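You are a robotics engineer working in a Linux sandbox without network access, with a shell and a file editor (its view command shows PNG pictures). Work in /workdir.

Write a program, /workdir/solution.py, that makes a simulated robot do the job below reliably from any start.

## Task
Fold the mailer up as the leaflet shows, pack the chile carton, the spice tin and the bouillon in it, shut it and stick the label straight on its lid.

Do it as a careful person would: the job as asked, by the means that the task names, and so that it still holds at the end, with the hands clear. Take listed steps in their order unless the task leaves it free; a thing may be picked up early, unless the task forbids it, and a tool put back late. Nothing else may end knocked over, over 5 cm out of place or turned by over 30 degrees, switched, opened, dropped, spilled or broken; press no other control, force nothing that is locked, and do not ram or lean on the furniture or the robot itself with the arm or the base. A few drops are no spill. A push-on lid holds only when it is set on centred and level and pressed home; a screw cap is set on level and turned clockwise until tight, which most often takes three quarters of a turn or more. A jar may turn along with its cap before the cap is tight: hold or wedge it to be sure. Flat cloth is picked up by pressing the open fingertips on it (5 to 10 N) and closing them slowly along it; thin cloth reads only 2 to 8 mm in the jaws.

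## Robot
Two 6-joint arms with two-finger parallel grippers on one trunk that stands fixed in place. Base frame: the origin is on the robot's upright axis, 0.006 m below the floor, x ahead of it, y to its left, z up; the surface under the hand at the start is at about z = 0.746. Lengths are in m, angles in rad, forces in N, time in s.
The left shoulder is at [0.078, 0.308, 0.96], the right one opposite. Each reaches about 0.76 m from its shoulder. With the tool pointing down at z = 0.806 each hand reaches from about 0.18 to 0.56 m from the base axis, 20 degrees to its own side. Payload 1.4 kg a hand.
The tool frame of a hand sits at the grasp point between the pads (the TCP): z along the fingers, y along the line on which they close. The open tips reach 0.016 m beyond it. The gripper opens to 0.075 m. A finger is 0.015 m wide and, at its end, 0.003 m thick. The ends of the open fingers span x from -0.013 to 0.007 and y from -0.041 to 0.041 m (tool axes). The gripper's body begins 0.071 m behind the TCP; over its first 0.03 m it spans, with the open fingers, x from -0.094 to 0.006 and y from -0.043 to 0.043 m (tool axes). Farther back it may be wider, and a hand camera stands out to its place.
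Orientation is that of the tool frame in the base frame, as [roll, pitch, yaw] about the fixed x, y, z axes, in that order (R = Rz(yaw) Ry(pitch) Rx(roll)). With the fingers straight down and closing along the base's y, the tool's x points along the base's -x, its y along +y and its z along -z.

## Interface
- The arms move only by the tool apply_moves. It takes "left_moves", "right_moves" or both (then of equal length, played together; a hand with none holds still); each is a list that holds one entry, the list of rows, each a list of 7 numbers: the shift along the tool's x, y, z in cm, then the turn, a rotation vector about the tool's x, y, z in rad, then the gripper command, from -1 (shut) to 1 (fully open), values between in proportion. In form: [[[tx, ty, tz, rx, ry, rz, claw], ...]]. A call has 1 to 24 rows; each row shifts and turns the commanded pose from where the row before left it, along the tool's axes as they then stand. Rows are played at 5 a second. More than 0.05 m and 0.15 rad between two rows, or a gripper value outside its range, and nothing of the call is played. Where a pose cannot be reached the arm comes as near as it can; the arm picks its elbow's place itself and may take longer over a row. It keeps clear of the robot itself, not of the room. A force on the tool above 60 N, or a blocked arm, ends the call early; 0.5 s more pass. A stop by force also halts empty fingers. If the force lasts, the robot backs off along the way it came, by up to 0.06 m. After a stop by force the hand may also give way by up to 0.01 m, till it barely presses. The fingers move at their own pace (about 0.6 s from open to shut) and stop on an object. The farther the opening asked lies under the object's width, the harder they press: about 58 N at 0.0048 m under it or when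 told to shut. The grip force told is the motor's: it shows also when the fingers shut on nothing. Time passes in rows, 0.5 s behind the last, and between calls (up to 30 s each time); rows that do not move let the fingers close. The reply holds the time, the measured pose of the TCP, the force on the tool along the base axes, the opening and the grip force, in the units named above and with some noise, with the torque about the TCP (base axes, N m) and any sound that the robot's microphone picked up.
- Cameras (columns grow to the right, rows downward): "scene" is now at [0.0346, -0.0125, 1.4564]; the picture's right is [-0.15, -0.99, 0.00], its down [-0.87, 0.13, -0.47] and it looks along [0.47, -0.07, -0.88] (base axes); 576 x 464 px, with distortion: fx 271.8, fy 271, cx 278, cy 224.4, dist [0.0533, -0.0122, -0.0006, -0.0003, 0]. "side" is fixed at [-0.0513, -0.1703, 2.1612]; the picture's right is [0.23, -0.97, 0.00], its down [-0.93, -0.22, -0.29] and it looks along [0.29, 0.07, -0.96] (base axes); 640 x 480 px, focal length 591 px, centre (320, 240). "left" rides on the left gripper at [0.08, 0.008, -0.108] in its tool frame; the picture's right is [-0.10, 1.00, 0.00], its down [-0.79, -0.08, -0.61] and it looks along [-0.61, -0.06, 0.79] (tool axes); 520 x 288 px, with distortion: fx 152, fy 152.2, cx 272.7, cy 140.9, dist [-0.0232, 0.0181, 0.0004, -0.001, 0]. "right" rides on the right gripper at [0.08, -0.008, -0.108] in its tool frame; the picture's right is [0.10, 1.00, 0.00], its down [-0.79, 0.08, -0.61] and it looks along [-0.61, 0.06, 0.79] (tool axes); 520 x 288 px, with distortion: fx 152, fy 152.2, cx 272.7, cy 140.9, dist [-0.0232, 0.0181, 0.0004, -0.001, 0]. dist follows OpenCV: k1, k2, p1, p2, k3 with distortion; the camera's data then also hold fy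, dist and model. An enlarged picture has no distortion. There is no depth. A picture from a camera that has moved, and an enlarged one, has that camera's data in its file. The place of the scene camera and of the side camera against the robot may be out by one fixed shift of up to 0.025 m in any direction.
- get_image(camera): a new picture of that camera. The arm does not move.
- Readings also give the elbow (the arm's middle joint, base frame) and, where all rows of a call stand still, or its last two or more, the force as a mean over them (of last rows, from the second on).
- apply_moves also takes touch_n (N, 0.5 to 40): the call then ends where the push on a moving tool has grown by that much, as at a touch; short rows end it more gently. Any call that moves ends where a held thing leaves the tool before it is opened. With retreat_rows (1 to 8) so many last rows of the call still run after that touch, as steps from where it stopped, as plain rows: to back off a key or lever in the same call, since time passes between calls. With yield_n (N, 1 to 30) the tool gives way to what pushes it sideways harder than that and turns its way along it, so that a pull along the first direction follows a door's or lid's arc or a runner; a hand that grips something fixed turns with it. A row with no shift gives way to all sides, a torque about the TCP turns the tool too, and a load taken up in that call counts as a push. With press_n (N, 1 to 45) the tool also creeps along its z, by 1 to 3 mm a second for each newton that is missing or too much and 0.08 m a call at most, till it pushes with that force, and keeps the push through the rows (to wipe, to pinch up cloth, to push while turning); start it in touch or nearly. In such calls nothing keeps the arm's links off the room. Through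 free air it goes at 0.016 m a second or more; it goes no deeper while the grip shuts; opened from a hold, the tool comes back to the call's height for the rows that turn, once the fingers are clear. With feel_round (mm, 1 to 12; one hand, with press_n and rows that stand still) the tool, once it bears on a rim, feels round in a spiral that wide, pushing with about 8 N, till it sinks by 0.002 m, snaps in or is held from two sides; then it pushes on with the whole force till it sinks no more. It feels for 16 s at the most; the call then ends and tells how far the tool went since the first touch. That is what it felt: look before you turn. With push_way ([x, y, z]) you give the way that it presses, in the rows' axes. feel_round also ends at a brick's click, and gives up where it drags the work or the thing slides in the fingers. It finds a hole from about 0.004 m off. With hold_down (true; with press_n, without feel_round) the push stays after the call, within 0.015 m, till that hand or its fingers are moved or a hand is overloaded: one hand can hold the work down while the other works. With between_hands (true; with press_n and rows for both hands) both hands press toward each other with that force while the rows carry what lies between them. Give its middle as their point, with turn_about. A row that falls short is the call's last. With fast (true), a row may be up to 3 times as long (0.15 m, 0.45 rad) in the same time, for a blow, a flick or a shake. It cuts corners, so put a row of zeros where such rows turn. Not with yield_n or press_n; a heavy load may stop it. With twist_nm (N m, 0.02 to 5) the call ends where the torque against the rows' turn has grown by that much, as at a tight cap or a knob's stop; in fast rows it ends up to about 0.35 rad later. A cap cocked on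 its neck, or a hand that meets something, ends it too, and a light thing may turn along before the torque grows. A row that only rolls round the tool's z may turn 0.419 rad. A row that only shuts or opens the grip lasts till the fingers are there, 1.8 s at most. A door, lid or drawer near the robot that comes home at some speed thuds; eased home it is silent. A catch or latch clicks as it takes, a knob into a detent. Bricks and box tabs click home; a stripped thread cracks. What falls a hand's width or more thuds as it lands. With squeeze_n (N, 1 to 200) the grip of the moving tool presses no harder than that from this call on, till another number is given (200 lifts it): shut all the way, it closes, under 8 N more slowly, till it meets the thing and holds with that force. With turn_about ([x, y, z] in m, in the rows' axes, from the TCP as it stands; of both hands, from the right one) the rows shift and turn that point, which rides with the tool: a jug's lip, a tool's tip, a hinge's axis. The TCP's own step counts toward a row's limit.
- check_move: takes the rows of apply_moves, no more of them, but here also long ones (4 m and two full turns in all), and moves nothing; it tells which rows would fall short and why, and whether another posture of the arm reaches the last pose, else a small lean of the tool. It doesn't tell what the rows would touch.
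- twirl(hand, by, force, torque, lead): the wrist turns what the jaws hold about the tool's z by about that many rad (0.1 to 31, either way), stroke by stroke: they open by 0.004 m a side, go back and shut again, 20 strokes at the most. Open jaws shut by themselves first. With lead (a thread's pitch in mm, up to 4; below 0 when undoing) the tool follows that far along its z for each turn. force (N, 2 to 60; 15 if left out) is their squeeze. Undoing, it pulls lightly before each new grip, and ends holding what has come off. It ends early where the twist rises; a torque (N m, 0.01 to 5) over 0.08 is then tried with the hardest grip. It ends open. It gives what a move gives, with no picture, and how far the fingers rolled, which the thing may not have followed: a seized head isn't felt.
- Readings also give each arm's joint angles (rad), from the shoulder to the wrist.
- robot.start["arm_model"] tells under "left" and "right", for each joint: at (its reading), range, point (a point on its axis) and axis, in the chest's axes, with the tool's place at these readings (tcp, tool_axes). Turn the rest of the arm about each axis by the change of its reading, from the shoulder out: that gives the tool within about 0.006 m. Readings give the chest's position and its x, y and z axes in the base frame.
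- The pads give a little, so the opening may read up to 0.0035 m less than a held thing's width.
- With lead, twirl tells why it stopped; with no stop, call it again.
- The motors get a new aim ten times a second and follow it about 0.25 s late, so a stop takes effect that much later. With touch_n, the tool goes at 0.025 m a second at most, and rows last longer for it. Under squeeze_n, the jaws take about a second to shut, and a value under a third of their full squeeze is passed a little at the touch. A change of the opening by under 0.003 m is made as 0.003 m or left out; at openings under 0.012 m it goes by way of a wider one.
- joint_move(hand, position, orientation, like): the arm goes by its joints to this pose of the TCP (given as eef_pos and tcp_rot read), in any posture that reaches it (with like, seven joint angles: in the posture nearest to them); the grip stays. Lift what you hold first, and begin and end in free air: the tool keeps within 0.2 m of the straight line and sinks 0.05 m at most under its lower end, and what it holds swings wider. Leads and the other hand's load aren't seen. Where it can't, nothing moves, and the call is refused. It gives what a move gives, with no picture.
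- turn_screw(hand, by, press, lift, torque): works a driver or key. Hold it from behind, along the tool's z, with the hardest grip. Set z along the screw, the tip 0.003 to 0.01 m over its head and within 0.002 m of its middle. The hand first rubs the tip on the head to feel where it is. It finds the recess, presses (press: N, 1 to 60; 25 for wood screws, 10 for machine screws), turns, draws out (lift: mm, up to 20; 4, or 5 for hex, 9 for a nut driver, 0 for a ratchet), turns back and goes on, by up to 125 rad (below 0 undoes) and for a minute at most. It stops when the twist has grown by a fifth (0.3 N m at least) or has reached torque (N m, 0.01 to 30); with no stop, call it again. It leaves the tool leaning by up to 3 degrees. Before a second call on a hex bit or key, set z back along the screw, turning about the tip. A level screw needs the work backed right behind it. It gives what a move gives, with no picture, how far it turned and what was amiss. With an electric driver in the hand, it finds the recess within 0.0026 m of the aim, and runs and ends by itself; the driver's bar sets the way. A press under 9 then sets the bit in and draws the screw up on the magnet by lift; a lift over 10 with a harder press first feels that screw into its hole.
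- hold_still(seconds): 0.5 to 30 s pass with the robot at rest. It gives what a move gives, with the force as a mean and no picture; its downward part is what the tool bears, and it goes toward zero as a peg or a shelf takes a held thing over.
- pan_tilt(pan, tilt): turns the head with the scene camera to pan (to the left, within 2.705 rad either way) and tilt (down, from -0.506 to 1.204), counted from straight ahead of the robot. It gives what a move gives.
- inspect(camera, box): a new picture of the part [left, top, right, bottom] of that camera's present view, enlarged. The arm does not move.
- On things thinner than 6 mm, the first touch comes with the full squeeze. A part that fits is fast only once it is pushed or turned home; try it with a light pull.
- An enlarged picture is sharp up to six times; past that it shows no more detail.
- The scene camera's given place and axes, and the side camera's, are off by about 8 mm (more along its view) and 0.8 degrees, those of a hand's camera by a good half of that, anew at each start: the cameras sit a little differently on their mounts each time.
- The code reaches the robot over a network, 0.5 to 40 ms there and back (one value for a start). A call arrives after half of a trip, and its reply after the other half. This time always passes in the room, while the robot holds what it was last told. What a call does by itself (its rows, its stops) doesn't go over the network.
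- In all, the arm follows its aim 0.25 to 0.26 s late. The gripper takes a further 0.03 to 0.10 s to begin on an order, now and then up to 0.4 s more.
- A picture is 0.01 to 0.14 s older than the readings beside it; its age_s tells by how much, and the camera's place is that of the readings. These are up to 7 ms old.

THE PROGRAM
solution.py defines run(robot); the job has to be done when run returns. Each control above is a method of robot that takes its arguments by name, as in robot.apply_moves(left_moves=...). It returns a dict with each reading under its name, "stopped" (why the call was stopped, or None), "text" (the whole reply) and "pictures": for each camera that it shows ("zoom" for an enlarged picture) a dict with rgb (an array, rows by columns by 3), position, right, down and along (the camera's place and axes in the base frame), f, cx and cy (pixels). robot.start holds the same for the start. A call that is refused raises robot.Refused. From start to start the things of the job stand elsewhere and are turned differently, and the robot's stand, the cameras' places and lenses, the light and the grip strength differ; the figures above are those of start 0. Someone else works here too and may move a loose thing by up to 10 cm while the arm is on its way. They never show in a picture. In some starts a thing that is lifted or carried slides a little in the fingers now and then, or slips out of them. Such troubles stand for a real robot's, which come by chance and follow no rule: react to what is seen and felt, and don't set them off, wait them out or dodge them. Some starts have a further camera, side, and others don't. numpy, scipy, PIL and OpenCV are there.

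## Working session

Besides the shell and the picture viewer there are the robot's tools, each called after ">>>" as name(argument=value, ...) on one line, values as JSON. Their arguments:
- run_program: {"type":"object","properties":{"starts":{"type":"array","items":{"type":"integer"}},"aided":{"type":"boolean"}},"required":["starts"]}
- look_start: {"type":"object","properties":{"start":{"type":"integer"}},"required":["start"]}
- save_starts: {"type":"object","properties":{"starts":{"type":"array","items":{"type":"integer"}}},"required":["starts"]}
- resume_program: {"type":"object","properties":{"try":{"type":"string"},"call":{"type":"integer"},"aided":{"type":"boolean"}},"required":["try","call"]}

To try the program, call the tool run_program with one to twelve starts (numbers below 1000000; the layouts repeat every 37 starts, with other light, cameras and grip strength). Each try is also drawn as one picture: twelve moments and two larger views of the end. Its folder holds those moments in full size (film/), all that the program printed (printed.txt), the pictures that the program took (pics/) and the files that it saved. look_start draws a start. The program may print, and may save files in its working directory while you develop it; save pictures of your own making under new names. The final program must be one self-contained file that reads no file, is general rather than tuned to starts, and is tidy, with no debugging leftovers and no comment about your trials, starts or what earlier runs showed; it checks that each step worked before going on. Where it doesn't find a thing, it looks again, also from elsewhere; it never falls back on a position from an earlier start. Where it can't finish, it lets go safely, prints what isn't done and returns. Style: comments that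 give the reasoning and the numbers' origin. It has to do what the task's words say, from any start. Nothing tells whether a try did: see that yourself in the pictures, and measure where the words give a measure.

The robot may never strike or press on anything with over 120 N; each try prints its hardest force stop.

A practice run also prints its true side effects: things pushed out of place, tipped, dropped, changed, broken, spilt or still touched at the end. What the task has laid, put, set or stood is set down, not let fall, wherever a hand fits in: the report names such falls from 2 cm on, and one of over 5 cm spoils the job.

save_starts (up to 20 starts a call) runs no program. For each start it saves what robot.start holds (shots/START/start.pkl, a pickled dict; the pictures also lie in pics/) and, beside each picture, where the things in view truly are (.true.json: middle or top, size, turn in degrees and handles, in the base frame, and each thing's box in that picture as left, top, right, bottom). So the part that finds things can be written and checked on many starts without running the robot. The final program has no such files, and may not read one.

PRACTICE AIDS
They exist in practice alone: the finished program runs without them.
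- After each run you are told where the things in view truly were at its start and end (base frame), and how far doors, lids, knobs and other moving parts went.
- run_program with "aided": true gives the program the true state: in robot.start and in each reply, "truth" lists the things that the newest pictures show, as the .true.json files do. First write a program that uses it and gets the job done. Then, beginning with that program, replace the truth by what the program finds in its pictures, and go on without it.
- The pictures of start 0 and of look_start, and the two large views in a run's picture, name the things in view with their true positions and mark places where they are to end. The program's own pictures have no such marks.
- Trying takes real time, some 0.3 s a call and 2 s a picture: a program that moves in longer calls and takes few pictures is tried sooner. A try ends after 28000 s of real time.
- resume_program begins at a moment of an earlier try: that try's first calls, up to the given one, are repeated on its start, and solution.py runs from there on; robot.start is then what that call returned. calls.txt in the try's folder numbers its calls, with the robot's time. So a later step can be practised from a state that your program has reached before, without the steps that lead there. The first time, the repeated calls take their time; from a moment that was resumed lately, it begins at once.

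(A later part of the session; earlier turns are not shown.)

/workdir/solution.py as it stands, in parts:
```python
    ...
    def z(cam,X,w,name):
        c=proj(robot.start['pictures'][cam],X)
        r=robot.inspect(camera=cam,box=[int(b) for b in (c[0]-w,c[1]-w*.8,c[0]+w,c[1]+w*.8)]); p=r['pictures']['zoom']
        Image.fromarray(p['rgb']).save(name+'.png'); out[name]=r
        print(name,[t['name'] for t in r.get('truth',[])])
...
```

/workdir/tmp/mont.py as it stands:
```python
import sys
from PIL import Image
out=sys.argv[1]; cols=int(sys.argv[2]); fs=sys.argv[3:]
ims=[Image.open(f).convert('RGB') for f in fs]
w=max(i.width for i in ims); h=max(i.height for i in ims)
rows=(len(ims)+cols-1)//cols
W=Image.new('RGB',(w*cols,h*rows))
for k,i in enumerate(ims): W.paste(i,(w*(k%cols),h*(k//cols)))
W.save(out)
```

>>> run_program(starts=[6], aided=true)

```text
start 6: the program ran to its end; ended at 7 s after 10 calls; force stops 0; side effects: none; picture: runs/004_start6/film.png
truly, at the start (base frame, m): mailer middle [0.342, -0.028, 0.736], turned -97.0 degrees; chile carton middle [0.58, 0.225, 0.744], turned 132.0 degrees; mailer inside top [0.346, -0.029, 0.738], turned -97.0 degrees; spice tin middle [0.355, 0.407, 0.743], turned 123.0 degrees; bouillon middle [0.559, -0.257, 0.743], turned -155.0 degrees; label middle [0.518, -0.376, 0.81], turned -121.0 degrees; label feeder middle [0.547, -0.393, 0.772], turned -121.0 degrees; mailer right inner wall middle [0.317, -0.231, 0.736], turned to 0.0 degrees (shut 90.0, open 0.0); mailer right wall top middle [0.321, -0.197, 0.736], turned to 0.0 degrees (shut 90.0, open 0.0); mailer left inner wall middle [0.368, 0.174, 0.736], turned to 0.0 degrees (shut 90.0, open 0.0); mailer right outer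 wall middle [0.325, -0.162, 0.736], turned to 0.0 degrees (shut 90.0, open 0.0); mailer right back ear middle [0.422, -0.169, 0.736], turned to 0.0 degrees (shut 90.0, open 0.0); mailer left wall top middle [0.363, 0.14, 0.736], turned to 0.0 degrees (shut 90.0, open 0.0); mailer right front ear middle [0.23, -0.145, 0.736], turned to -0.0 degrees (shut 90.0, open 0.0)
truly, at the end (base frame, m): mailer middle [0.342, -0.028, 0.736], turned -97.0 degrees; chile carton middle [0.58, 0.225, 0.744], turned 132.0 degrees; mailer inside top [0.346, -0.029, 0.738], turned -97.0 degrees; spice tin middle [0.355, 0.407, 0.743], turned 123.0 degrees; bouillon middle [0.559, -0.257, 0.743], turned -155.0 degrees; label middle [0.518, -0.376, 0.81], turned -121.0 degrees; mailer back wall middle [0.439, -0.041, 0.736], turned to -0.0 degrees (shut 90.0, open 0.0); mailer left outer wall middle [0.359, 0.106, 0.736], turned to 0.0 degrees (shut 90.0, open 0.0); mailer left back ear middle [0.454, 0.088, 0.736], turned to 0.0 degrees (shut 90.0, open 0.0); mailer front wall middle [0.245, -0.016, 0.736], turned to 0.0 degrees (shut 90.0, open 0.0); mailer left wall top middle [0.363, 0.14, 0.736], turned to 0.0 degrees (shut 90.0, open 0.0); mailer left front ear middle [0.262, 0.113, 0.736], turned to -0.0 degrees (shut 90.0, open 0.0); mailer right outer wall middle [0.325, -0.162, 0.736], turned to 0.0 degrees (shut 90.0, open 0.0); mailer lid middle [0.535, -0.053, 0.736], turned to -0.0 degrees (shut 90.0, open 0.0); mailer right back ear middle [0.422, -0.169, 0.736], turned to 0.0 degrees (shut 90.0, open 0.0); mailer left inner wall middle [0.368, 0.174, 0.736], turned to 0.0 degrees (shut 90.0, open 0.0)
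truly, parts that move: mailer right inner wall turns from 90 (shut) to 0 (open) degrees: 0 at the start, 0 to 0 on the way, 0 at the end; mailer right wall top turns from 90 (shut) to 0 (open) degrees: 0 at the start, 0 to 0 on the way, 0 at the end; mailer left inner wall turns from 90 (shut) to 0 (open) degrees: 0 at the start, 0 to 0 on the way, 0 at the end; mailer right outer wall turns from 90 (shut) to 0 (open) degrees: 0 at the start, 0 to 0 on the way, 0 at the end; mailer right back ear turns from 90 (shut) to 0 (open) degrees: 0 at the start, 0 to 0 on the way, 0 at the end; mailer left wall top turns from 90 (shut) to 0 (open) degrees: 0 at the start, 0 to 0 on the way, 0 at the end; mailer right front ear turns from 90 (shut) to 0 (open) degrees: -0 at the start, -0 to -0 on the way, -0 at the end; mailer right lid wing turns from 90 (shut) to 0 (open) degrees: 0 at the start, 0 to 0 on the way, 0 at the end
iler front wall', 'mailer left wall top', 'mailer left front ear', 'mailer lid', 'mailer right outer wall', 'mailer right back ear', 'mailer left inner wall']
time: 5.0
left_eef_pos: [0.3832, -0.0006, 0.9744]
left_tcp_rot: [1.599, 0.96, 0.327]
left_force: [2.5, -1.6, -0.1]
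left_mean force: [1.51, -1.06, -0.66]
left_torque: [0.02, 0.08, 0.03]
left_grip_width: 0.0
left_grip_force: 38.6
left_joint angles: [0.541, 0.187, 0.0, 2.567, -1.162, 0.843, -0.625]
left_elbow: [0.119, 0.2639, 1.2189]
right_eef_pos: [0.2832, -0.4015, 1.0036]
right_tcp_rot: [3.141, 0.023, 2.81]
right_force: [1.0, 0.3, 1.1]
right_mean force: [0.58, -0.44, 1.11]
right_torque: [-0.01, -0.01, 0.01]
right_grip_width: 0.075
right_grip_force: 0.1
right_joint angles: [-0.414, 0.045, 0.0, 1.682, 1.391, 1.569, -0.082]
right_elbow: [0.0889, -0.3131, 1.224]
left joints allow a turn about the tool's z of: [1.396, -2.618]
chest position: [-0.0001, 0.0, 0.96]
chest axes: [[1.0, 0.0, 0.0], [0.0, 1.0, 0.0], [0.0, 0.0, 1.0]]
head pan, tilt: [-0.031, 1.127]
dict_keys(['stopped', 'text', 'time', 'left_eef_pos', 'left_tcp_rot', 'left_force', 'left_mean force', 'left_torque', 'left_grip_width', 'left_grip_force', 'left_joint angles', 'left_elbow', 'right_eef_pos', 'right_tcp_rot', 'right_force', 'right_mean force', 'right_torque', 'right_grip_width', 'right_grip_force', 'right_joint angles', 'right_elbow', "left joints allow a turn about the tool's z of", 'chest position', 'chest axes', 'head pan, tilt', 'truth', 'pictures']) dict_keys([])
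g3 ['mailer', 'chile carton', 'mailer inside', 'spice tin', 'bouillon', 'label', 'mailer back wall', 'mailer left outer wall', 'mailer left back ear', 'mailer front wall', 'mailer left wall top', 'mailer left front ear', 'mailer lid', 'mailer right outer wall', 'mailer right back ear', 'mailer left inner wall']
[0.576, 0.426, 0.0, 2.646, -1.494, 0.862, -2.016]
g4 ['mailer', 'chile carton', 'mailer inside', 'spice tin', 'bouillon', 'label', 'mailer back wall', 'mailer left outer wall', 'mailer left back ear', 'mailer front wall', 'mailer left wall top', 'mailer left front ear', 'mailer right outer wall', 'mailer lid', 'mailer right back ear', 'mailer left inner wall']
g5 ['mailer', 'chile carton', 'mailer inside', 'spice tin', 'bouillon', 'label', 'mailer back wall', 'mailer left outer wall', 'mailer left back ear', 'mailer front wall', 'mailer left wall top', 'mailer left front ear', 'mailer right outer wall', 'mailer lid', 'mailer right back ear', 'mailer left inner wall']
```

```bash
cd /workdir; d=runs/004_start6; python3 tmp/mont.py tmp/a.png 3 $d/g[1-6].png
```

```text
(no output)
```

View /workdir/tmp/a.png

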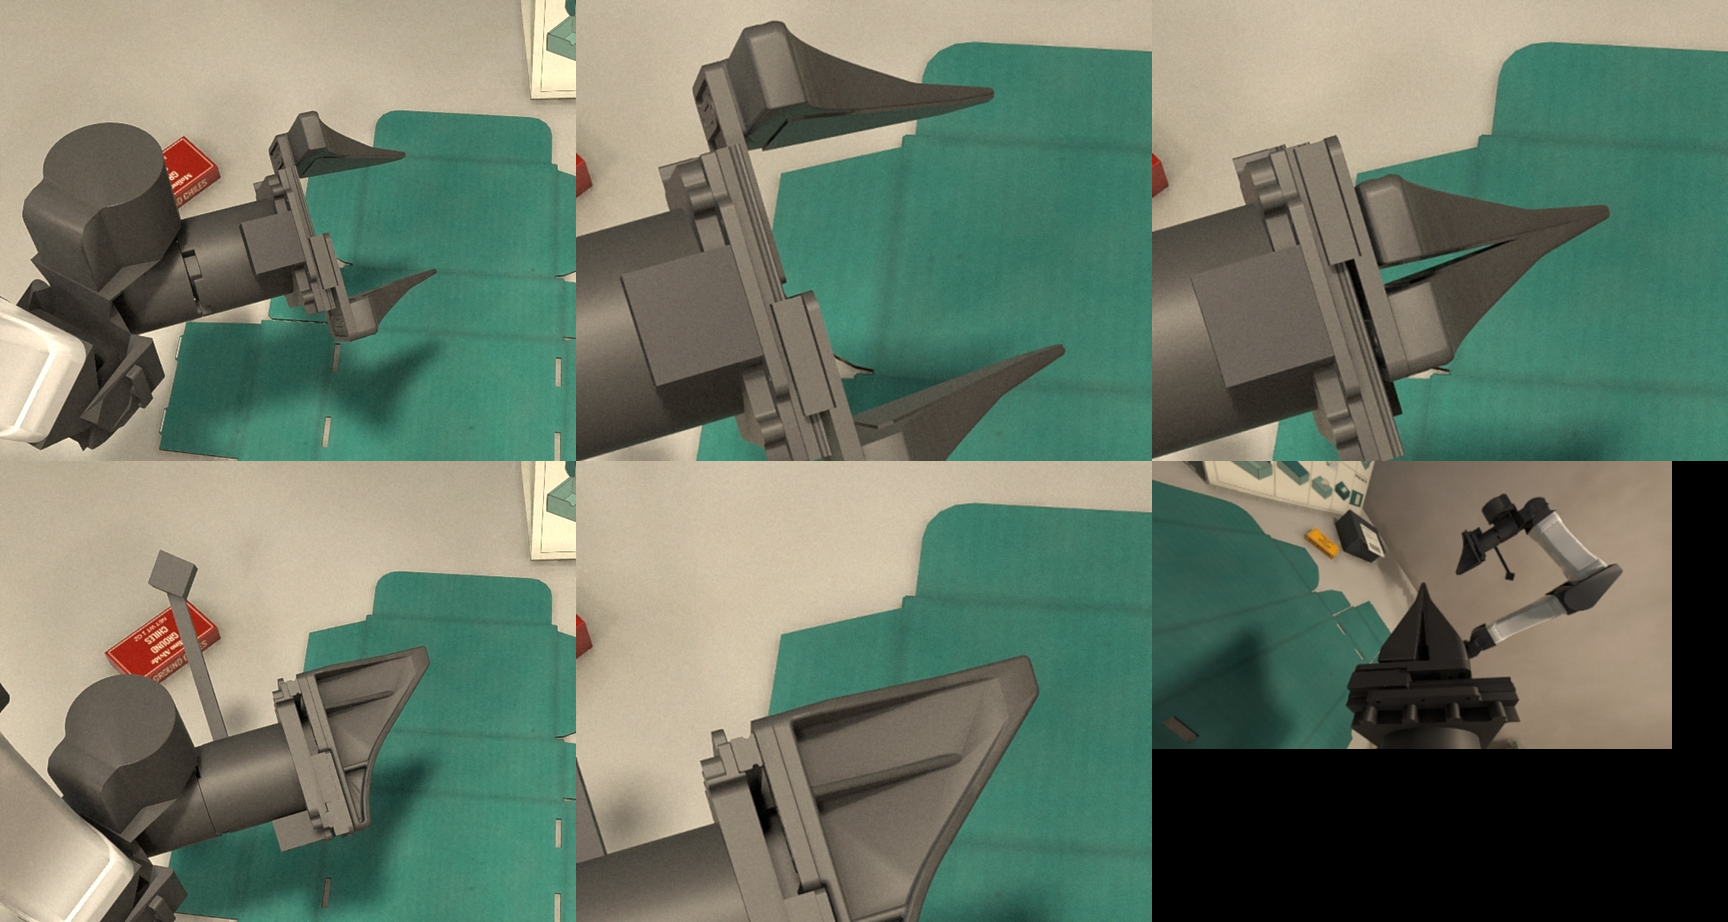

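View /workdir/runs/004_start6/film.png

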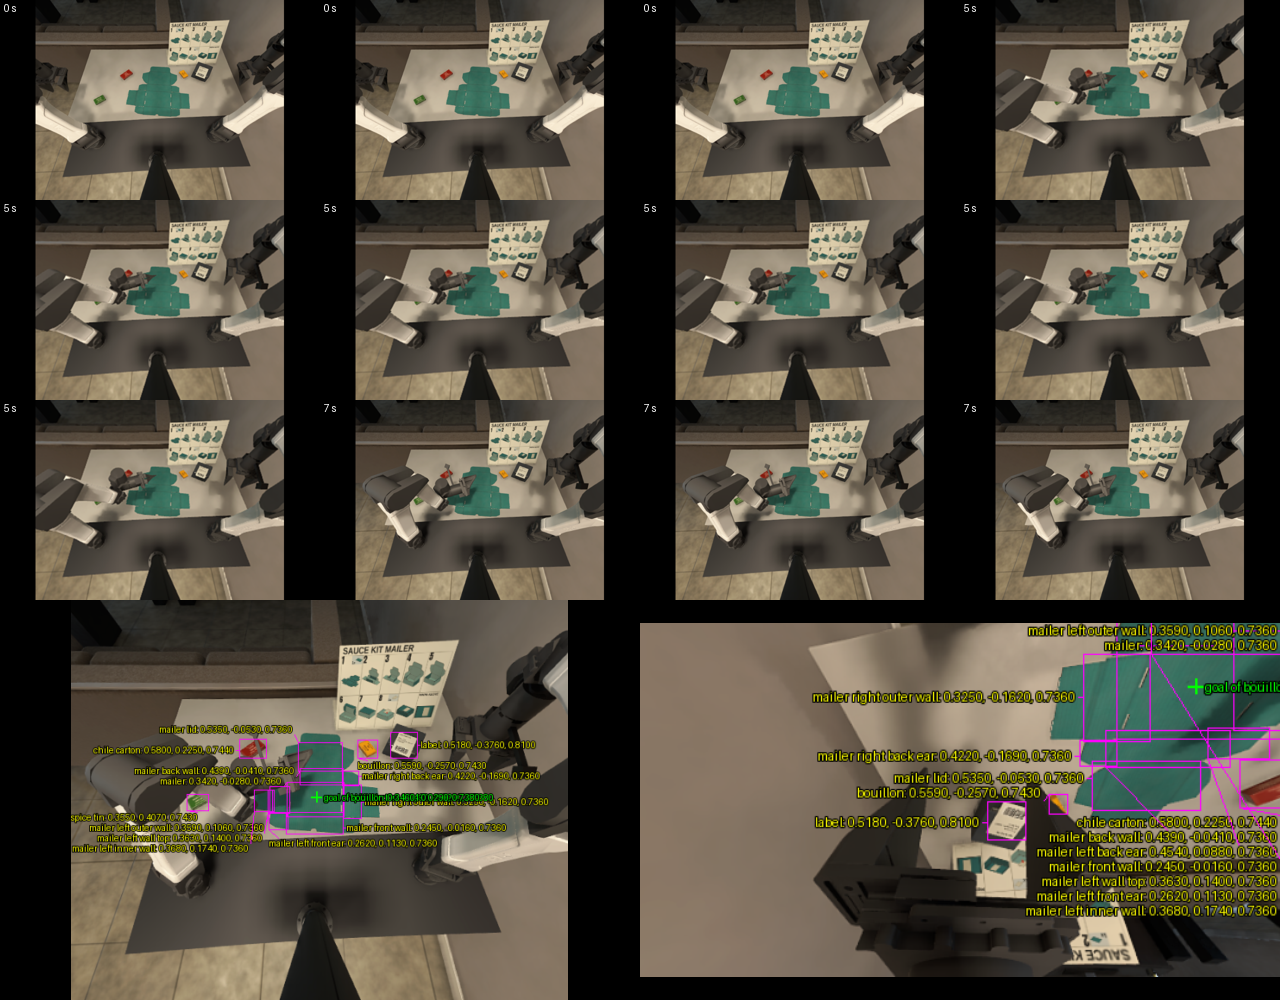

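```bash
cd /workdir; cat > tmp/u.py <<'E'
import pickle,numpy as np,cv2,json,glob
from PIL import Image
from scipy.spatial.transform import Rotation as Rot
np.set_printoptions(precision=4,suppress=True,linewidth=160)
def proj(p,X):
    d=np.asarray(X)-p['position']; z=d@p['along']; x=(d@p['right'])/z; y=(d@p['down'])/z
    if 'dist' in p:
        k1,k2,p1,p2,k3=p['dist']; r2=x*x+y*y; k=1+k1*r2+k2*r2*r2
        x,y=x*k+2*p1*x*y+p2*(r2+2*x*x), y*k+p1*(r2+2*y*y)+2*p2*x*y
    return np.stack([p['cx']+p['f']*x,p['cy']+p.get('fy',p['f'])*y],-1)
def rect(p,o,u,v,ur,vr,sc,grid=10,lab=20):
    us=np.arange(ur[0],ur[1],1/sc); vs=np.arange(vr[1],vr[0],-1/sc)
    U,V=np.meshgrid(us,vs)
    X=o+U[...,None]*u/1000+V[...,None]*v/1000
    uv=proj(p,X).astype(np.float32)
    im=cv2.remap(p['rgb'],uv[...,0],uv[...,1],cv2.INTER_LINEAR)
    if grid:
        ov=im.copy()
        for a in range(int(np.ceil(ur[0]/grid))*grid,ur[1],grid):
            x=int((a-ur[0])*sc); cv2.line(ov,(x,0),(x,len(vs)),(255,0,0) if a==0 else (255,255,255),1)
        for a in range(int(np.ceil(vr[0]/grid))*grid,vr[1],grid):
            y=int((vr[1]-a)*sc); cv2.line(ov,(0,y),(len(us),y),(255,0,0) if a==0 else (255,255,255),1)
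        im=cv2.addWeighted(im,0.75,ov,0.25,0)
        for a in range(int(np.ceil(ur[0]/lab))*lab,ur[1],lab): cv2.putText(im,str(a),(int((a-ur[0])*sc),12),0,0.4,(255,255,0),1)
        for a in range(int(np.ceil(vr[0]/lab))*lab,vr[1],lab): cv2.putText(im,str(a),(0,int((vr[1]-a)*sc)),0,0.4,(255,255,0),1)
    return im
def stack(ims,cols,name='tmp/a.png'):
    h=max(i.shape[0] for i in ims); w=max(i.shape[1] for i in ims); rows=(len(ims)+cols-1)//cols
    W=np.zeros((h*rows,w*cols,3),np.uint8)
    for k,i in enumerate(ims): W[h*(k//cols):h*(k//cols)+i.shape[0],w*(k%cols):w*(k%cols)+i.shape[1]]=i
    Image.fromarray(W).save(name)
E
cat > tmp/t.py <<'E'
from u import *
o=pickle.load(open('runs/004_start6/z.pkl','rb'))
ims=[]
for n,ax in (('g1',1),('g4',0),('g3',1),('g5',0)):
    r=o[n]; R=Rot.from_euler('xyz',r['left_tcp_rot']).as_matrix(); P=np.array(r['left_eef_pos'])
    if n in('g1','g4'): ims.append(rect(r['pictures']['zoom'],P,R[:,2],R[:,ax],(-260,40),(-120,120),2.4))
    else: ims.append(rect(r['pictures']['zoom'],P,R[:,2],R[:,ax],(-90,30),(-60,36),6,lab=10))
stack(ims,2)
o=pickle.load(open('runs/003_start0/z.pkl','rb'))
a=np.radians(-79)
stack([rect(o['blank_sd'],np.array([.345,-.064,.7495]),np.array([np.cos(a),np.sin(a),0]),np.array([-np.sin(a),np.cos(a),0]),(-280,280),(-170,350),2.4)],1,'tmp/b.png')
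E
python3 tmp/t.py
```

```text
Traceback (most recent call last):
  File "/workdir/tmp/t.py", line 5, in <module>
    r=o[n]; R=Rot.from_euler('xyz',r['left_tcp_rot']).as_matrix(); P=np.array(r['left_eef_pos'])
                                   ~^^^^^^^^^^^^^^^^
KeyError: 'left_tcp_rot'
```

View /workdir/tmp/a.png

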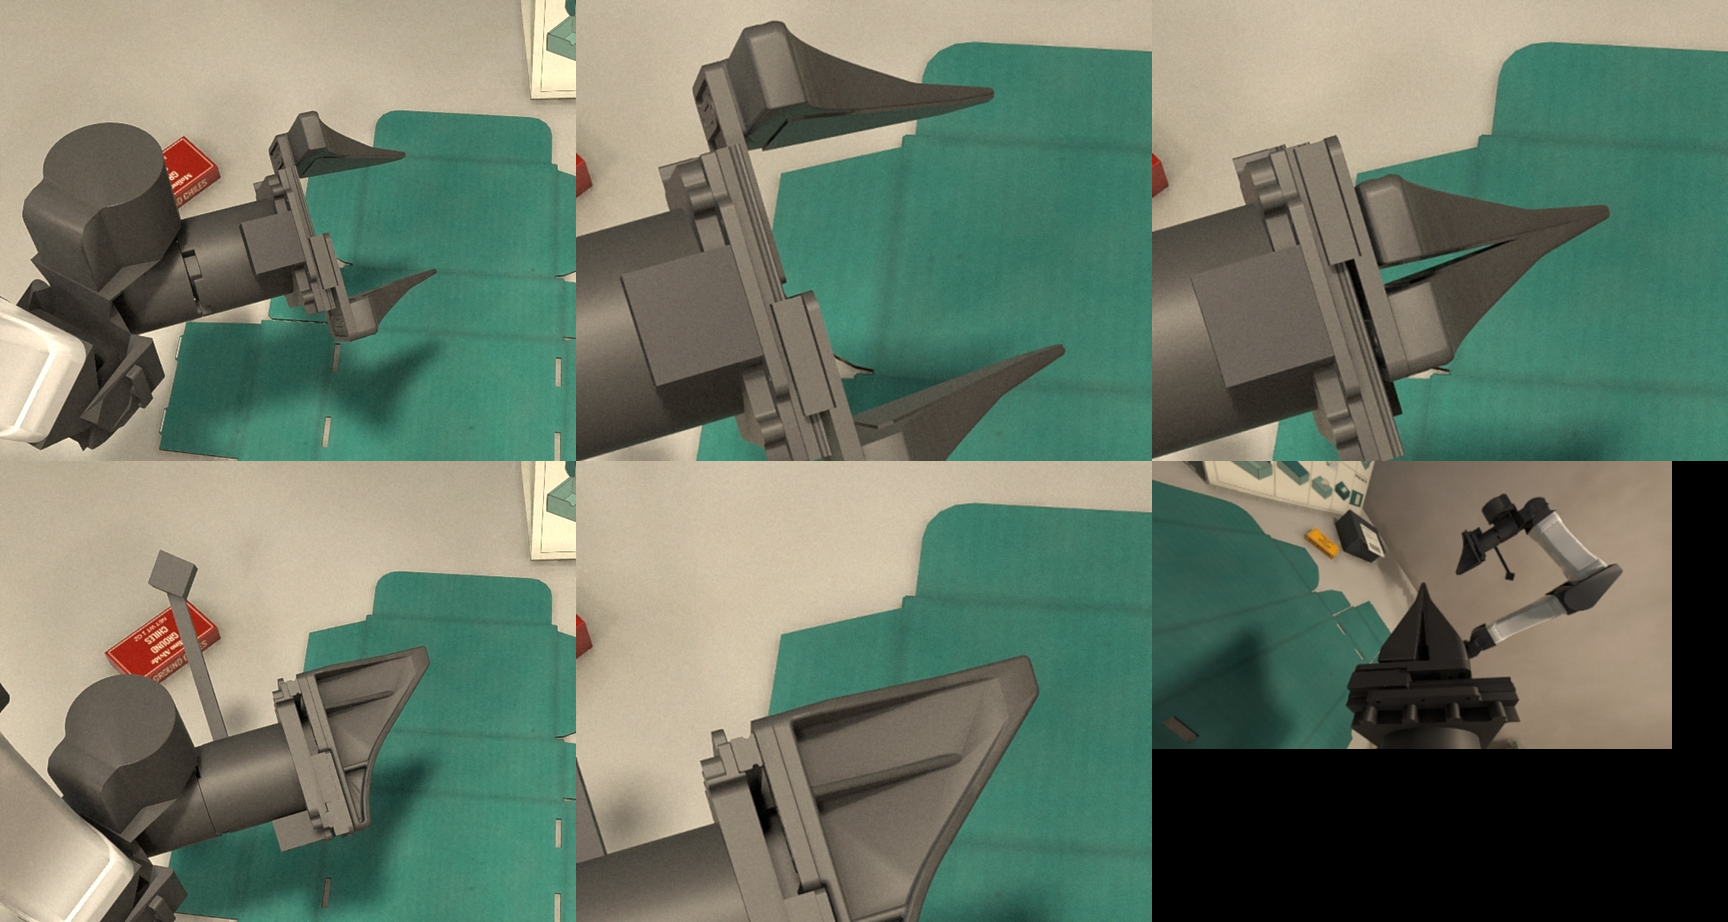

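View /workdir/tmp/b.png

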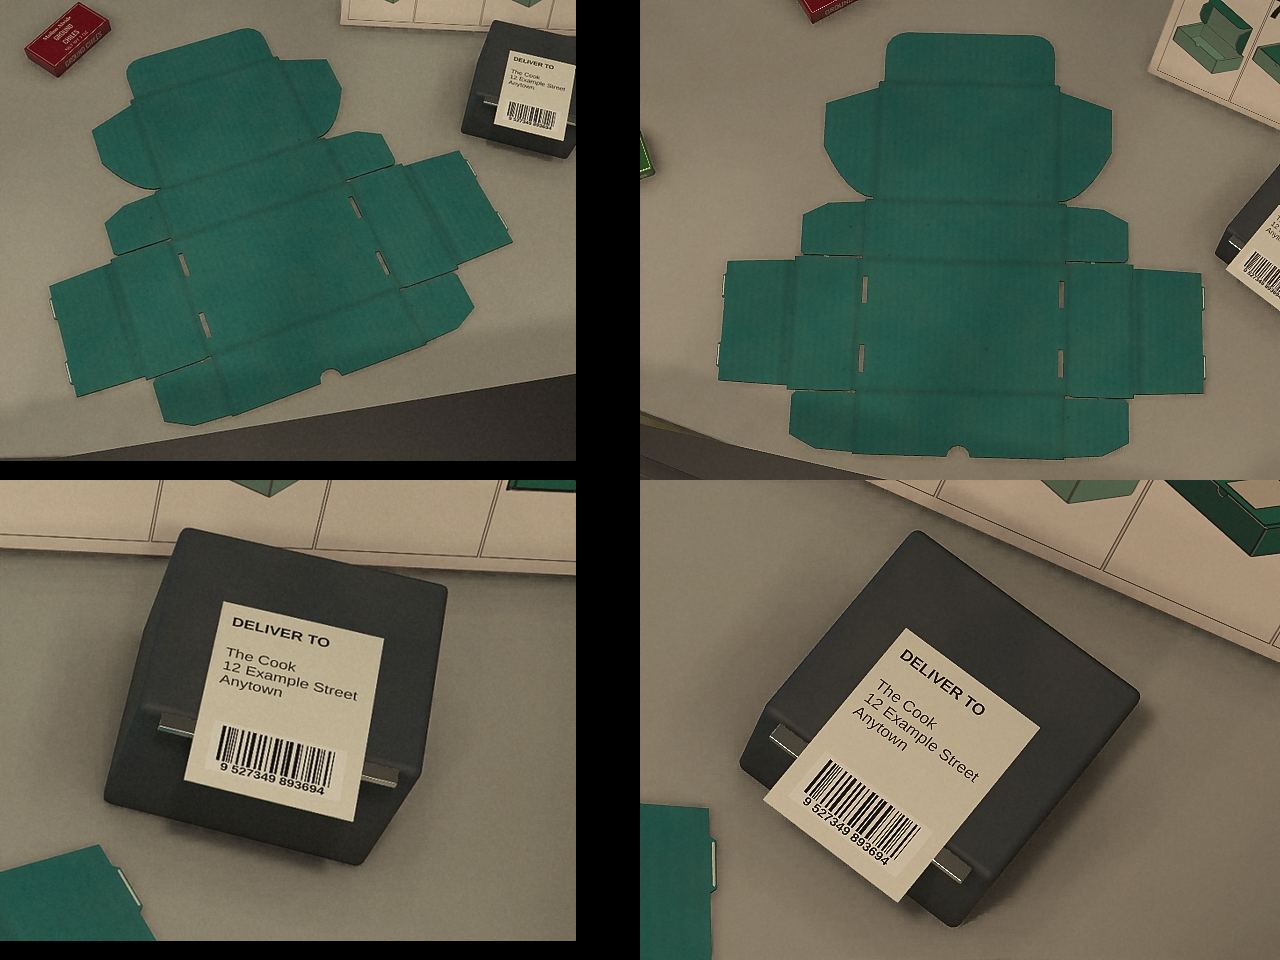

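```bash
cd /workdir; rm -f tmp/a.png tmp/b.png; cat > tmp/t.py <<'E'
from u import *
st=pickle.load(open('shots/6/start.pkl','rb'))
def fk(side,q,st=st,all=False):
    m=st['arm_model'][side]; R=np.eye(3); t=np.zeros(3); pts=[];axs=[]
    for i in range(7):
        a=np.array(m['axis'][i]); p=np.array(m['point'][i])
        pts.append(R@p+t); axs.append(R@a)
        if i==2: continue
        Ri=Rot.from_rotvec(a/np.linalg.norm(a)*(q[i]-m['at'][i])).as_matrix()
        t=t+R@(p-Ri@p); R=R@Ri
    if all: return np.array(pts),np.array(axs)
    return R@np.array(m['tcp'])+t+[0,0,.96], R@np.array(m['tool_axes']).T
for s in (0,6,9):
  s_=pickle.load(open(f'shots/{s}/start.pkl','rb'))
  for side in ('left','right'):
    q=[0,0,0,np.pi/2,0,np.pi/2,0]
    a,b=fk(side,q,s_,True); 
    if s==6: print(np.c_[a,b]); 
    print(fk(side,q,s_)[0],fk(side,q,s_)[1].ravel())
o=pickle.load(open('runs/004_start6/z.pkl','rb'))
ims=[]
q1=[0.541, 0.187, 0.0, 2.567, -1.162, 0.843, -0.625]; q2=[0.576, 0.426, 0.0, 2.646, -1.494, 0.862, -2.016]
print(fk('left',q1)[0],Rot.from_matrix(fk('left',q1)[1]).as_euler('xyz'))
for n,ax,q in (('g1',1,q1),('g4',0,q2),('g3',1,q1),('g5',0,q2)):
    r=o[n]; P,R=fk('left',q)
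    if n in('g1','g4'): ims.append(rect(r['pictures']['zoom'],P,R[:,2],R[:,ax],(-260,40),(-120,120),2.2))
    else: ims.append(rect(r['pictures']['zoom'],P,R[:,2],R[:,ax],(-90,30),(-60,36),5.5,lab=10))
stack(ims,2)
o=pickle.load(open('runs/003_start0/z.pkl','rb'))
a=np.radians(-79)
stack([rect(o['blank_sd'],np.array([.345,-.064,.7495]),np.array([np.cos(a),np.sin(a),0]),np.array([-np.sin(a),np.cos(a),0]),(-40,280),(-170,350),2.4)],1,'tmp/b.png')
E
python3 tmp/t.py
```

```text
[0.5653 0.3    1.2399] [-0.0001 -0.      1.     -0.0001  1.      0.0001 -1.     -0.0001 -0.0001]
[ 0.5653 -0.3001  1.24  ] [-0.      0.0001  1.     -0.      1.     -0.     -1.     -0.0001  0.0001]
[[ 0.06    0.3    -0.0409  0.      0.     -1.    ]
 [ 0.0799  0.3    -0.     -0.      1.      0.    ]
 [ 0.0799  0.3     0.      0.      0.      0.    ]
 [ 0.0801  0.3     0.264  -0.      1.      0.    ]
 [ 0.325   0.3     0.324  -0.      1.     -0.    ]
 [ 0.399   0.3     0.3636 -0.0001 -0.      1.    ]
 [ 0.4343  0.3     0.324  -1.     -0.0001 -0.    ]]
[0.5653 0.3    1.24  ] [ 0.     -0.      1.     -0.0001  1.      0.0001 -1.     -0.      0.    ]
[[ 0.06   -0.3    -0.0409  0.      0.      1.    ]
 [ 0.0801 -0.3     0.      0.      1.      0.    ]
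 [ 0.0801 -0.3     0.      0.      0.      0.    ]
 [ 0.08   -0.3     0.264   0.      1.     -0.    ]
 [ 0.325  -0.3     0.324   0.      1.     -0.    ]
 [ 0.3991 -0.3     0.3635 -0.0001  0.     -1.    ]
 [ 0.4343 -0.3     0.324   1.     -0.     -0.0001]]
[ 0.5653 -0.3     1.24  ] [-0.      0.      1.     -0.      1.     -0.     -1.     -0.     -0.0001]
[0.5653 0.3001 1.2401] [ 0.0002 -0.      1.     -0.0001  1.      0.     -1.     -0.0001  0.0002]
[ 0.5653 -0.3     1.24  ] [-0.      0.      1.     -0.      1.      0.     -1.     -0.     -0.0001]
[ 0.383  -0.0007  0.975 ] [1.5984 0.9598 0.3245]
```

View /workdir/tmp/a.png

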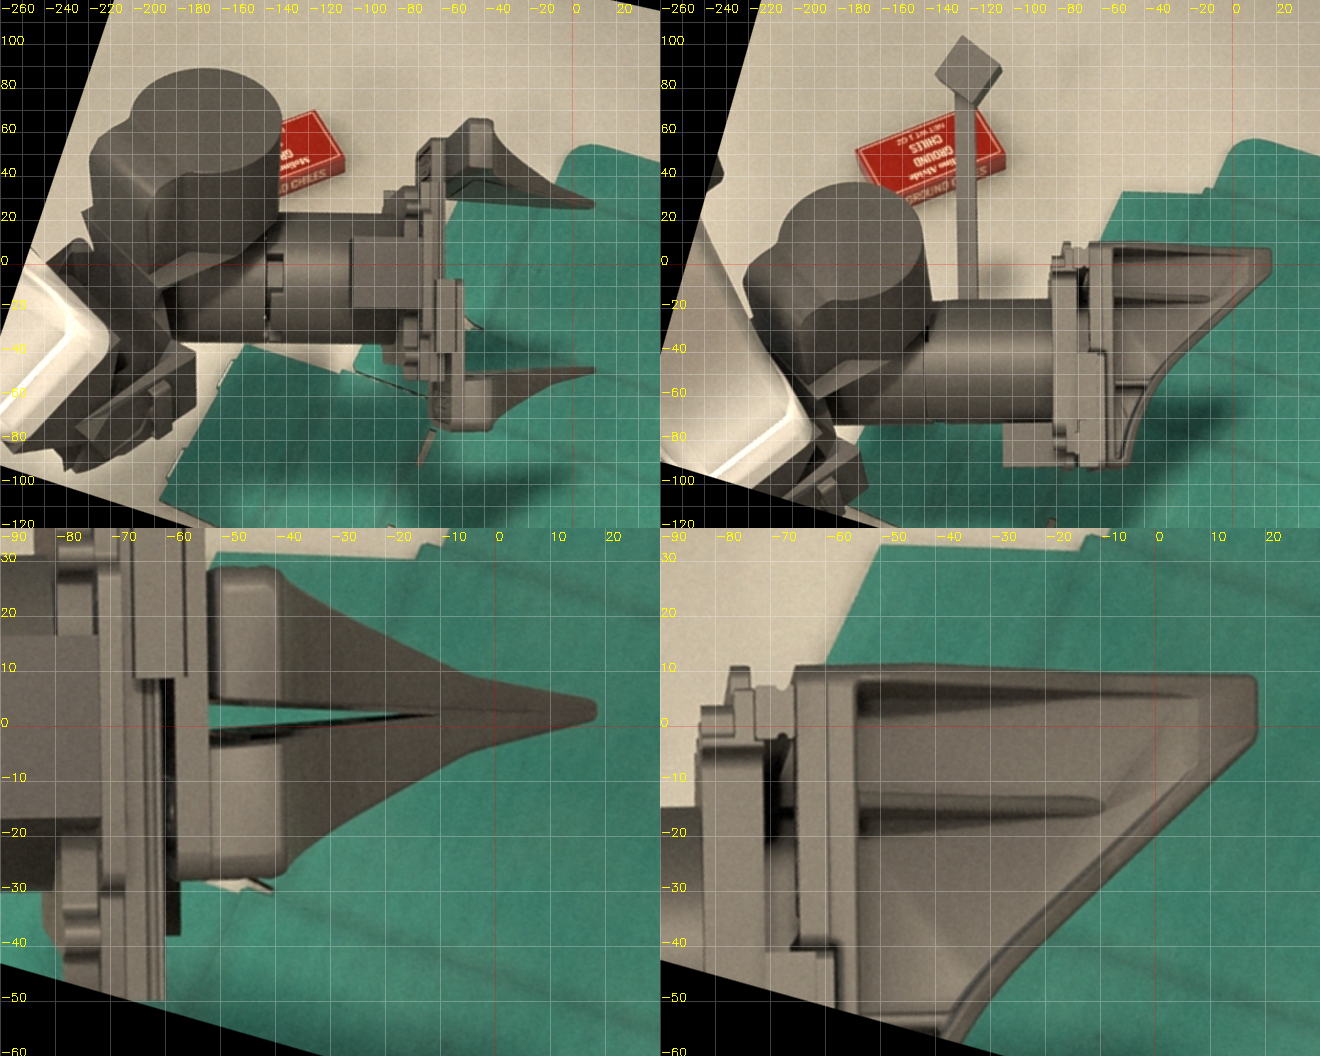

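View /workdir/tmp/b.png

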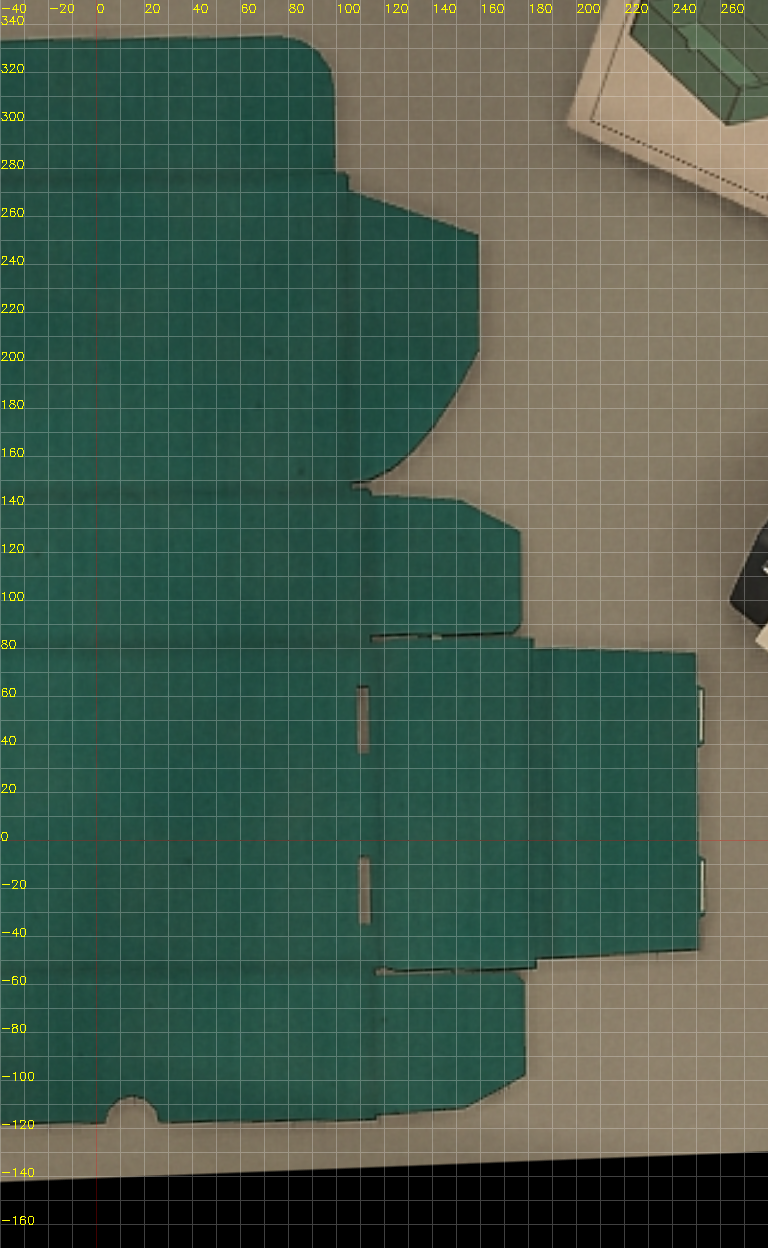

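```bash
cd /workdir; mkdir -p src exp
cat > src/10_kin.py <<'E'
import cv2
import numpy as np
from scipy.optimize import least_squares
from scipy.spatial.transform import Rotation

SIDES = ("left", "right")
EX, EY, EZ = np.eye(3)
MM = 0.001
DEG = np.pi / 180


class Trouble(Exception):
    """A step has failed and could not be put right."""


# ---------------------------------------------------------------- geometry

def unit(v):
    v = np.asarray(v, float)
    return v / np.linalg.norm(v)


def turn(axis, angle):
    """Rotation matrix about a unit axis."""
    x, y, z = axis
    k = np.array([[0, -z, y], [z, 0, -x], [-y, x, 0]])
    return np.eye(3) + np.sin(angle) * k + (1 - np.cos(angle)) * (k @ k)


def frame(rot=None, pos=(0, 0, 0)):
    out = np.eye(4)
    if rot is not None:
        out[:3, :3] = rot
    out[:3, 3] = pos
    return out


def inverse(pose):
    return frame(pose[:3, :3].T, -pose[:3, :3].T @ pose[:3, 3])


def carry(pose, points):
    """Points given in the frame `pose`, expressed in its parent frame."""
    return np.asarray(points, float) @ pose[:3, :3].T + pose[:3, 3]


def rotvec(rot):
    return cv2.Rodrigues(np.ascontiguousarray(rot))[0].ravel()


def small_pose(v):
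    """Pose from a shift (first three numbers) and a rotation vector."""
    return frame(cv2.Rodrigues(np.array(v[3:6], float))[0], v[:3])


def blend(a, b, t):
    spin = Rotation.from_matrix(a[:3, :3].T @ b[:3, :3]).as_rotvec()
    return frame(a[:3, :3] @ Rotation.from_rotvec(t * spin).as_matrix(), (1 - t) * a[:3, 3] + t * b[:3, 3])


def shifted(pose, shift):
    return frame(pose[:3, :3], pose[:3, 3] + shift)


def wrap(angle, period=2 * np.pi):
    return (angle + period / 2) % period - period / 2


# -------------------------------------------------------------- kinematics

class Chain:
    """One arm's six joints, built from robot.start["arm_model"]."""

    USED = [0, 1, 3, 4, 5, 6]       # the model's third joint is a dummy
    # In this posture the upper arm is upright and the rest points straight ahead.
    HOME = np.array([0, 0, np.pi / 2, 0, np.pi / 2, 0])

    def __init__(self, model, chest):
        self.limits = np.array(model["range"])[self.USED]
        self.zero = np.array(model["at"])[self.USED]
        self.points = np.array(model["point"])[self.USED] + chest
        self.axes = np.array([unit(model["axis"][i]) for i in self.USED])
        tool = Rotation.from_matrix(np.array(model["tool_axes"]).T).as_matrix()
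        self.tool = frame(tool, np.array(model["tcp"]) + chest)
        self.tool, self.points, self.axes = self.links(self.HOME)
        self.zero = self.HOME
        self.wrist = carry(inverse(self.tool), [self.points[4, 0], *self.points[5, 1:]])

    def links(self, q):
        """Tool pose, and a point and the axis of each joint."""
        rot, pos, points, axes = np.eye(3), np.zeros(3), [], []
        for point, axis, angle in zip(self.points, self.axes, q - self.zero):
            points.append(rot @ point + pos)
            axes.append(rot @ axis)
            rot = rot @ turn(axis, angle)
            pos = points[-1] - rot @ point
        return frame(rot, pos) @ self.tool, np.array(points), np.array(axes)

    def pose(self, q):
        return self.links(q)[0]

    def solve(self, pose):
        """Elbow-up joint angles for a pose, and the least margin (rad) to a limit; below 0 is out of reach."""
        base, shoulder, elbow, pitch, yaw = self.points[:5]
        wrist = carry(pose, self.wrist)
        heading = np.arctan2(wrist[1] - base[1], wrist[0] - base[0])
        rot = turn(EZ, -heading) @ pose[:3, :3]
        dip, swing = np.arctan2(-rot[2, 2], rot[0, 2]), np.arcsin(np.clip(rot[1, 2], -1, 1))
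        rest = turn(EZ, -swing) @ turn(EY, -dip) @ rot @ self.tool[:3, :3].T
        roll = np.arctan2(rest[2, 1], rest[1, 1])
        short = yaw[0] - pitch[0]
        out = np.hypot(*(wrist - base)[:2]) - (shoulder[0] - base[0]) - short * np.cos(dip)
        up = wrist[2] - shoulder[2] + short * np.sin(dip)
        upper, fore, span = elbow[2] - shoulder[2], np.linalg.norm(pitch - elbow), np.hypot(out, up)
        cosine = (span ** 2 - upper ** 2 - fore ** 2) / (2 * upper * fore)
        bend = np.arccos(np.clip(cosine, -1, 1))
        lean = np.arctan2(out, up) - np.arctan2(fore * np.sin(bend), upper + fore * np.cos(bend))
        crook = bend + np.arctan2(pitch[2] - elbow[2], pitch[0] - elbow[0])
        q = np.array([heading * self.axes[0, 2], lean, crook, dip - lean - crook + np.pi / 2,
                      np.pi / 2 + swing * self.axes[4, 2], roll * self.axes[5, 0]])
        margin = min(np.min(q - self.limits[:, 0]), np.min(self.limits[:, 1] - q), 4 * (0.97 - cosine))
        return q, margin


E
cat > dev.py <<'E'
# ---------------------------------------------------------------- dev helpers
import pickle, os, time, sys
from PIL import Image
np.set_printoptions(precision=4, suppress=True, linewidth=170)
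class Rec:
    def __init__(s, robot, n=0):
        s.r = robot; s.start = robot.start; s.Refused = robot.Refused; s.n = n; s.log = []; s.last = robot.start
    def __getattr__(s, name):
        def f(**k):
            s.n += 1
            r = getattr(s.r, name)(**k); s.last = r
            s.log.append((s.n, name, k, {a: b for a, b in r.items() if a != 'pictures'}))
            return r
        return f
E
cat > mk <<'E'
#!/bin/bash
cat src/[0-9]*.py dev.py "$@" > solution.py && python3 -c "import ast;ast.parse(open('solution.py').read())"; rm -f tmp/a.png tmp/b.png
E
chmod +x mk
cat > exp/cal0.py <<'E'
def read_pose(r,s): return frame(Rotation.from_euler('xyz',r[s+'_tcp_rot']).as_matrix(), r[s+'_eef_pos'])
def aim(z,x):
    z=unit(z); x=unit(np.array(x)-z*(z@np.array(x))); return np.c_[x,np.cross(z,x),z]
def run(robot):
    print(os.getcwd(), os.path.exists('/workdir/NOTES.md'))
    robot=Rec(robot); st=robot.start
    ch={s:Chain(st['arm_model'][s],np.array([0,0,.96])) for s in SIDES}
    cmd={s:read_pose(st,s) for s in SIDES}
    def go(s,T,g=-1,joint=True,step=0.035,still=0):
        q0=ch[s].solve(cmd[s])[0]; q1=ch[s].solve(T)[0]
        n=1
        while True:
            Ts=[cmd[s]]+[ch[s].pose(q0+(q1-q0)*k/n) if joint else blend(cmd[s],T,k/n) for k in range(1,n)]+[T]
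            D=[inverse(a)@b for a,b in zip(Ts,Ts[1:])]
            if all(np.linalg.norm(d[:3,3])<step and np.linalg.norm(rotvec(d[:3,:3]))<0.14 for d in D): break
            n+=1
        rows=[[*map(float,d[:3,3]*100),*map(float,Rotation.from_matrix(d[:3,:3]).as_rotvec()),g] for d in D]+[[0]*6+[g]]*still
        for i in range(0,len(rows),24): r=robot.apply_moves(**{s+'_moves':[rows[i:i+24]]})
        cmd[s]=T
        if r['stopped']: print('STOP',r['stopped']); cmd[s]=read_pose(r,s)
        return r
    rng=np.random.default_rng(1); data=[]
    m=[t for t in st['truth'] if t['name']=='mailer'][0]; c=np.array(m['centre'])
    for s in SIDES:
        sg=1 if s=='left' else -1
        go(s,frame(aim([0,0,-1],[-1,0,0]),[0.27,sg*.36,1.0]))
    for s in SIDES:
        sg=1 if s=='left' else -1
        home=cmd[s]
        k=0
        while k<22:
            z=np.array([rng.uniform(-.5,.8),-sg*rng.uniform(-.4,1.0),-1]); a=np.pi-sg*rng.uniform(-1.2,2.4)
            T=frame(aim(z,[np.cos(a),np.sin(a),0]),c+[rng.uniform(-.06,.15),sg*rng.uniform(-.03,.2),rng.uniform(.06,.14)])
            q,mg=ch[s].solve(T)
            if mg<.15 or carry(T,[.1,0,-.12])[0]<.2 or carry(T,[0,0,-.2])[0]<.22: continue
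            k+=1
            r0=go(s,T); r=robot.hold_still(seconds=0.5)
            qq=np.array(r[s+'_joint angles'])[Chain.USED]
            print(s,k,(read_pose(r0,s)-T)[:3,3]*1000,(read_pose(r,s)-T)[:3,3]*1000,np.round((qq-q)*1000), r[s+'_force'])
            data.append((s,T,r,robot.get_image(camera=s)['pictures'][s]))
        T=frame(aim([0,0,-1],[-1,sg,0]),c+[0,sg*.05,0.04]); go(s,T)
        for dz in (10,5,2,0,-2,-4,-6,-9,-12,-15,-15,-15,-10,-5,0,5,10):
            T=T.copy(); T[2,3]=c[2]+.0015+.016+dz*MM
            r=go(s,T,joint=False,step=.01,still=2)
            print(dz,np.round((read_pose(r,s)-T)[:3,3]*1000+[0,0,dz],1),r.get(s+'_mean force'),[l for l in r['text'].split('\n') if ':' not in l])
            if dz in(10,0,-6,-12): data.append((s,T,r,robot.get_image(camera=s)['pictures'][s]))
        go(s,shifted(T,[0,0,.08]),joint=False); go(s,home)
    pickle.dump((st,data),open('cal.pkl','wb'))
    print('\n'*3+' '*3000)
E
./mk exp/cal0.py; python3 - <<'E'
import pickle,sys
sys.path.insert(0,'/workdir')
from solution import *
st=pickle.load(open('shots/6/start.pkl','rb'))
for s in SIDES:
    c=Chain(st['arm_model'][s],np.array([0,0,.96]))
    q=np.array([.5,.4,2.,.6,1.,-.7]); print(c.solve(c.pose(q)),c.wrist)
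E
```

```text
(array([ 0.4999,  0.4005,  1.9997,  0.5999,  1.    , -0.7001]), np.float64(0.9359944900311248)) [-0.044   0.     -0.1663]
(array([ 0.5001,  0.3998,  2.0001,  0.6001,  1.    , -0.6999]), np.float64(0.9358189310899858)) [-0.0441 -0.     -0.1663]
```

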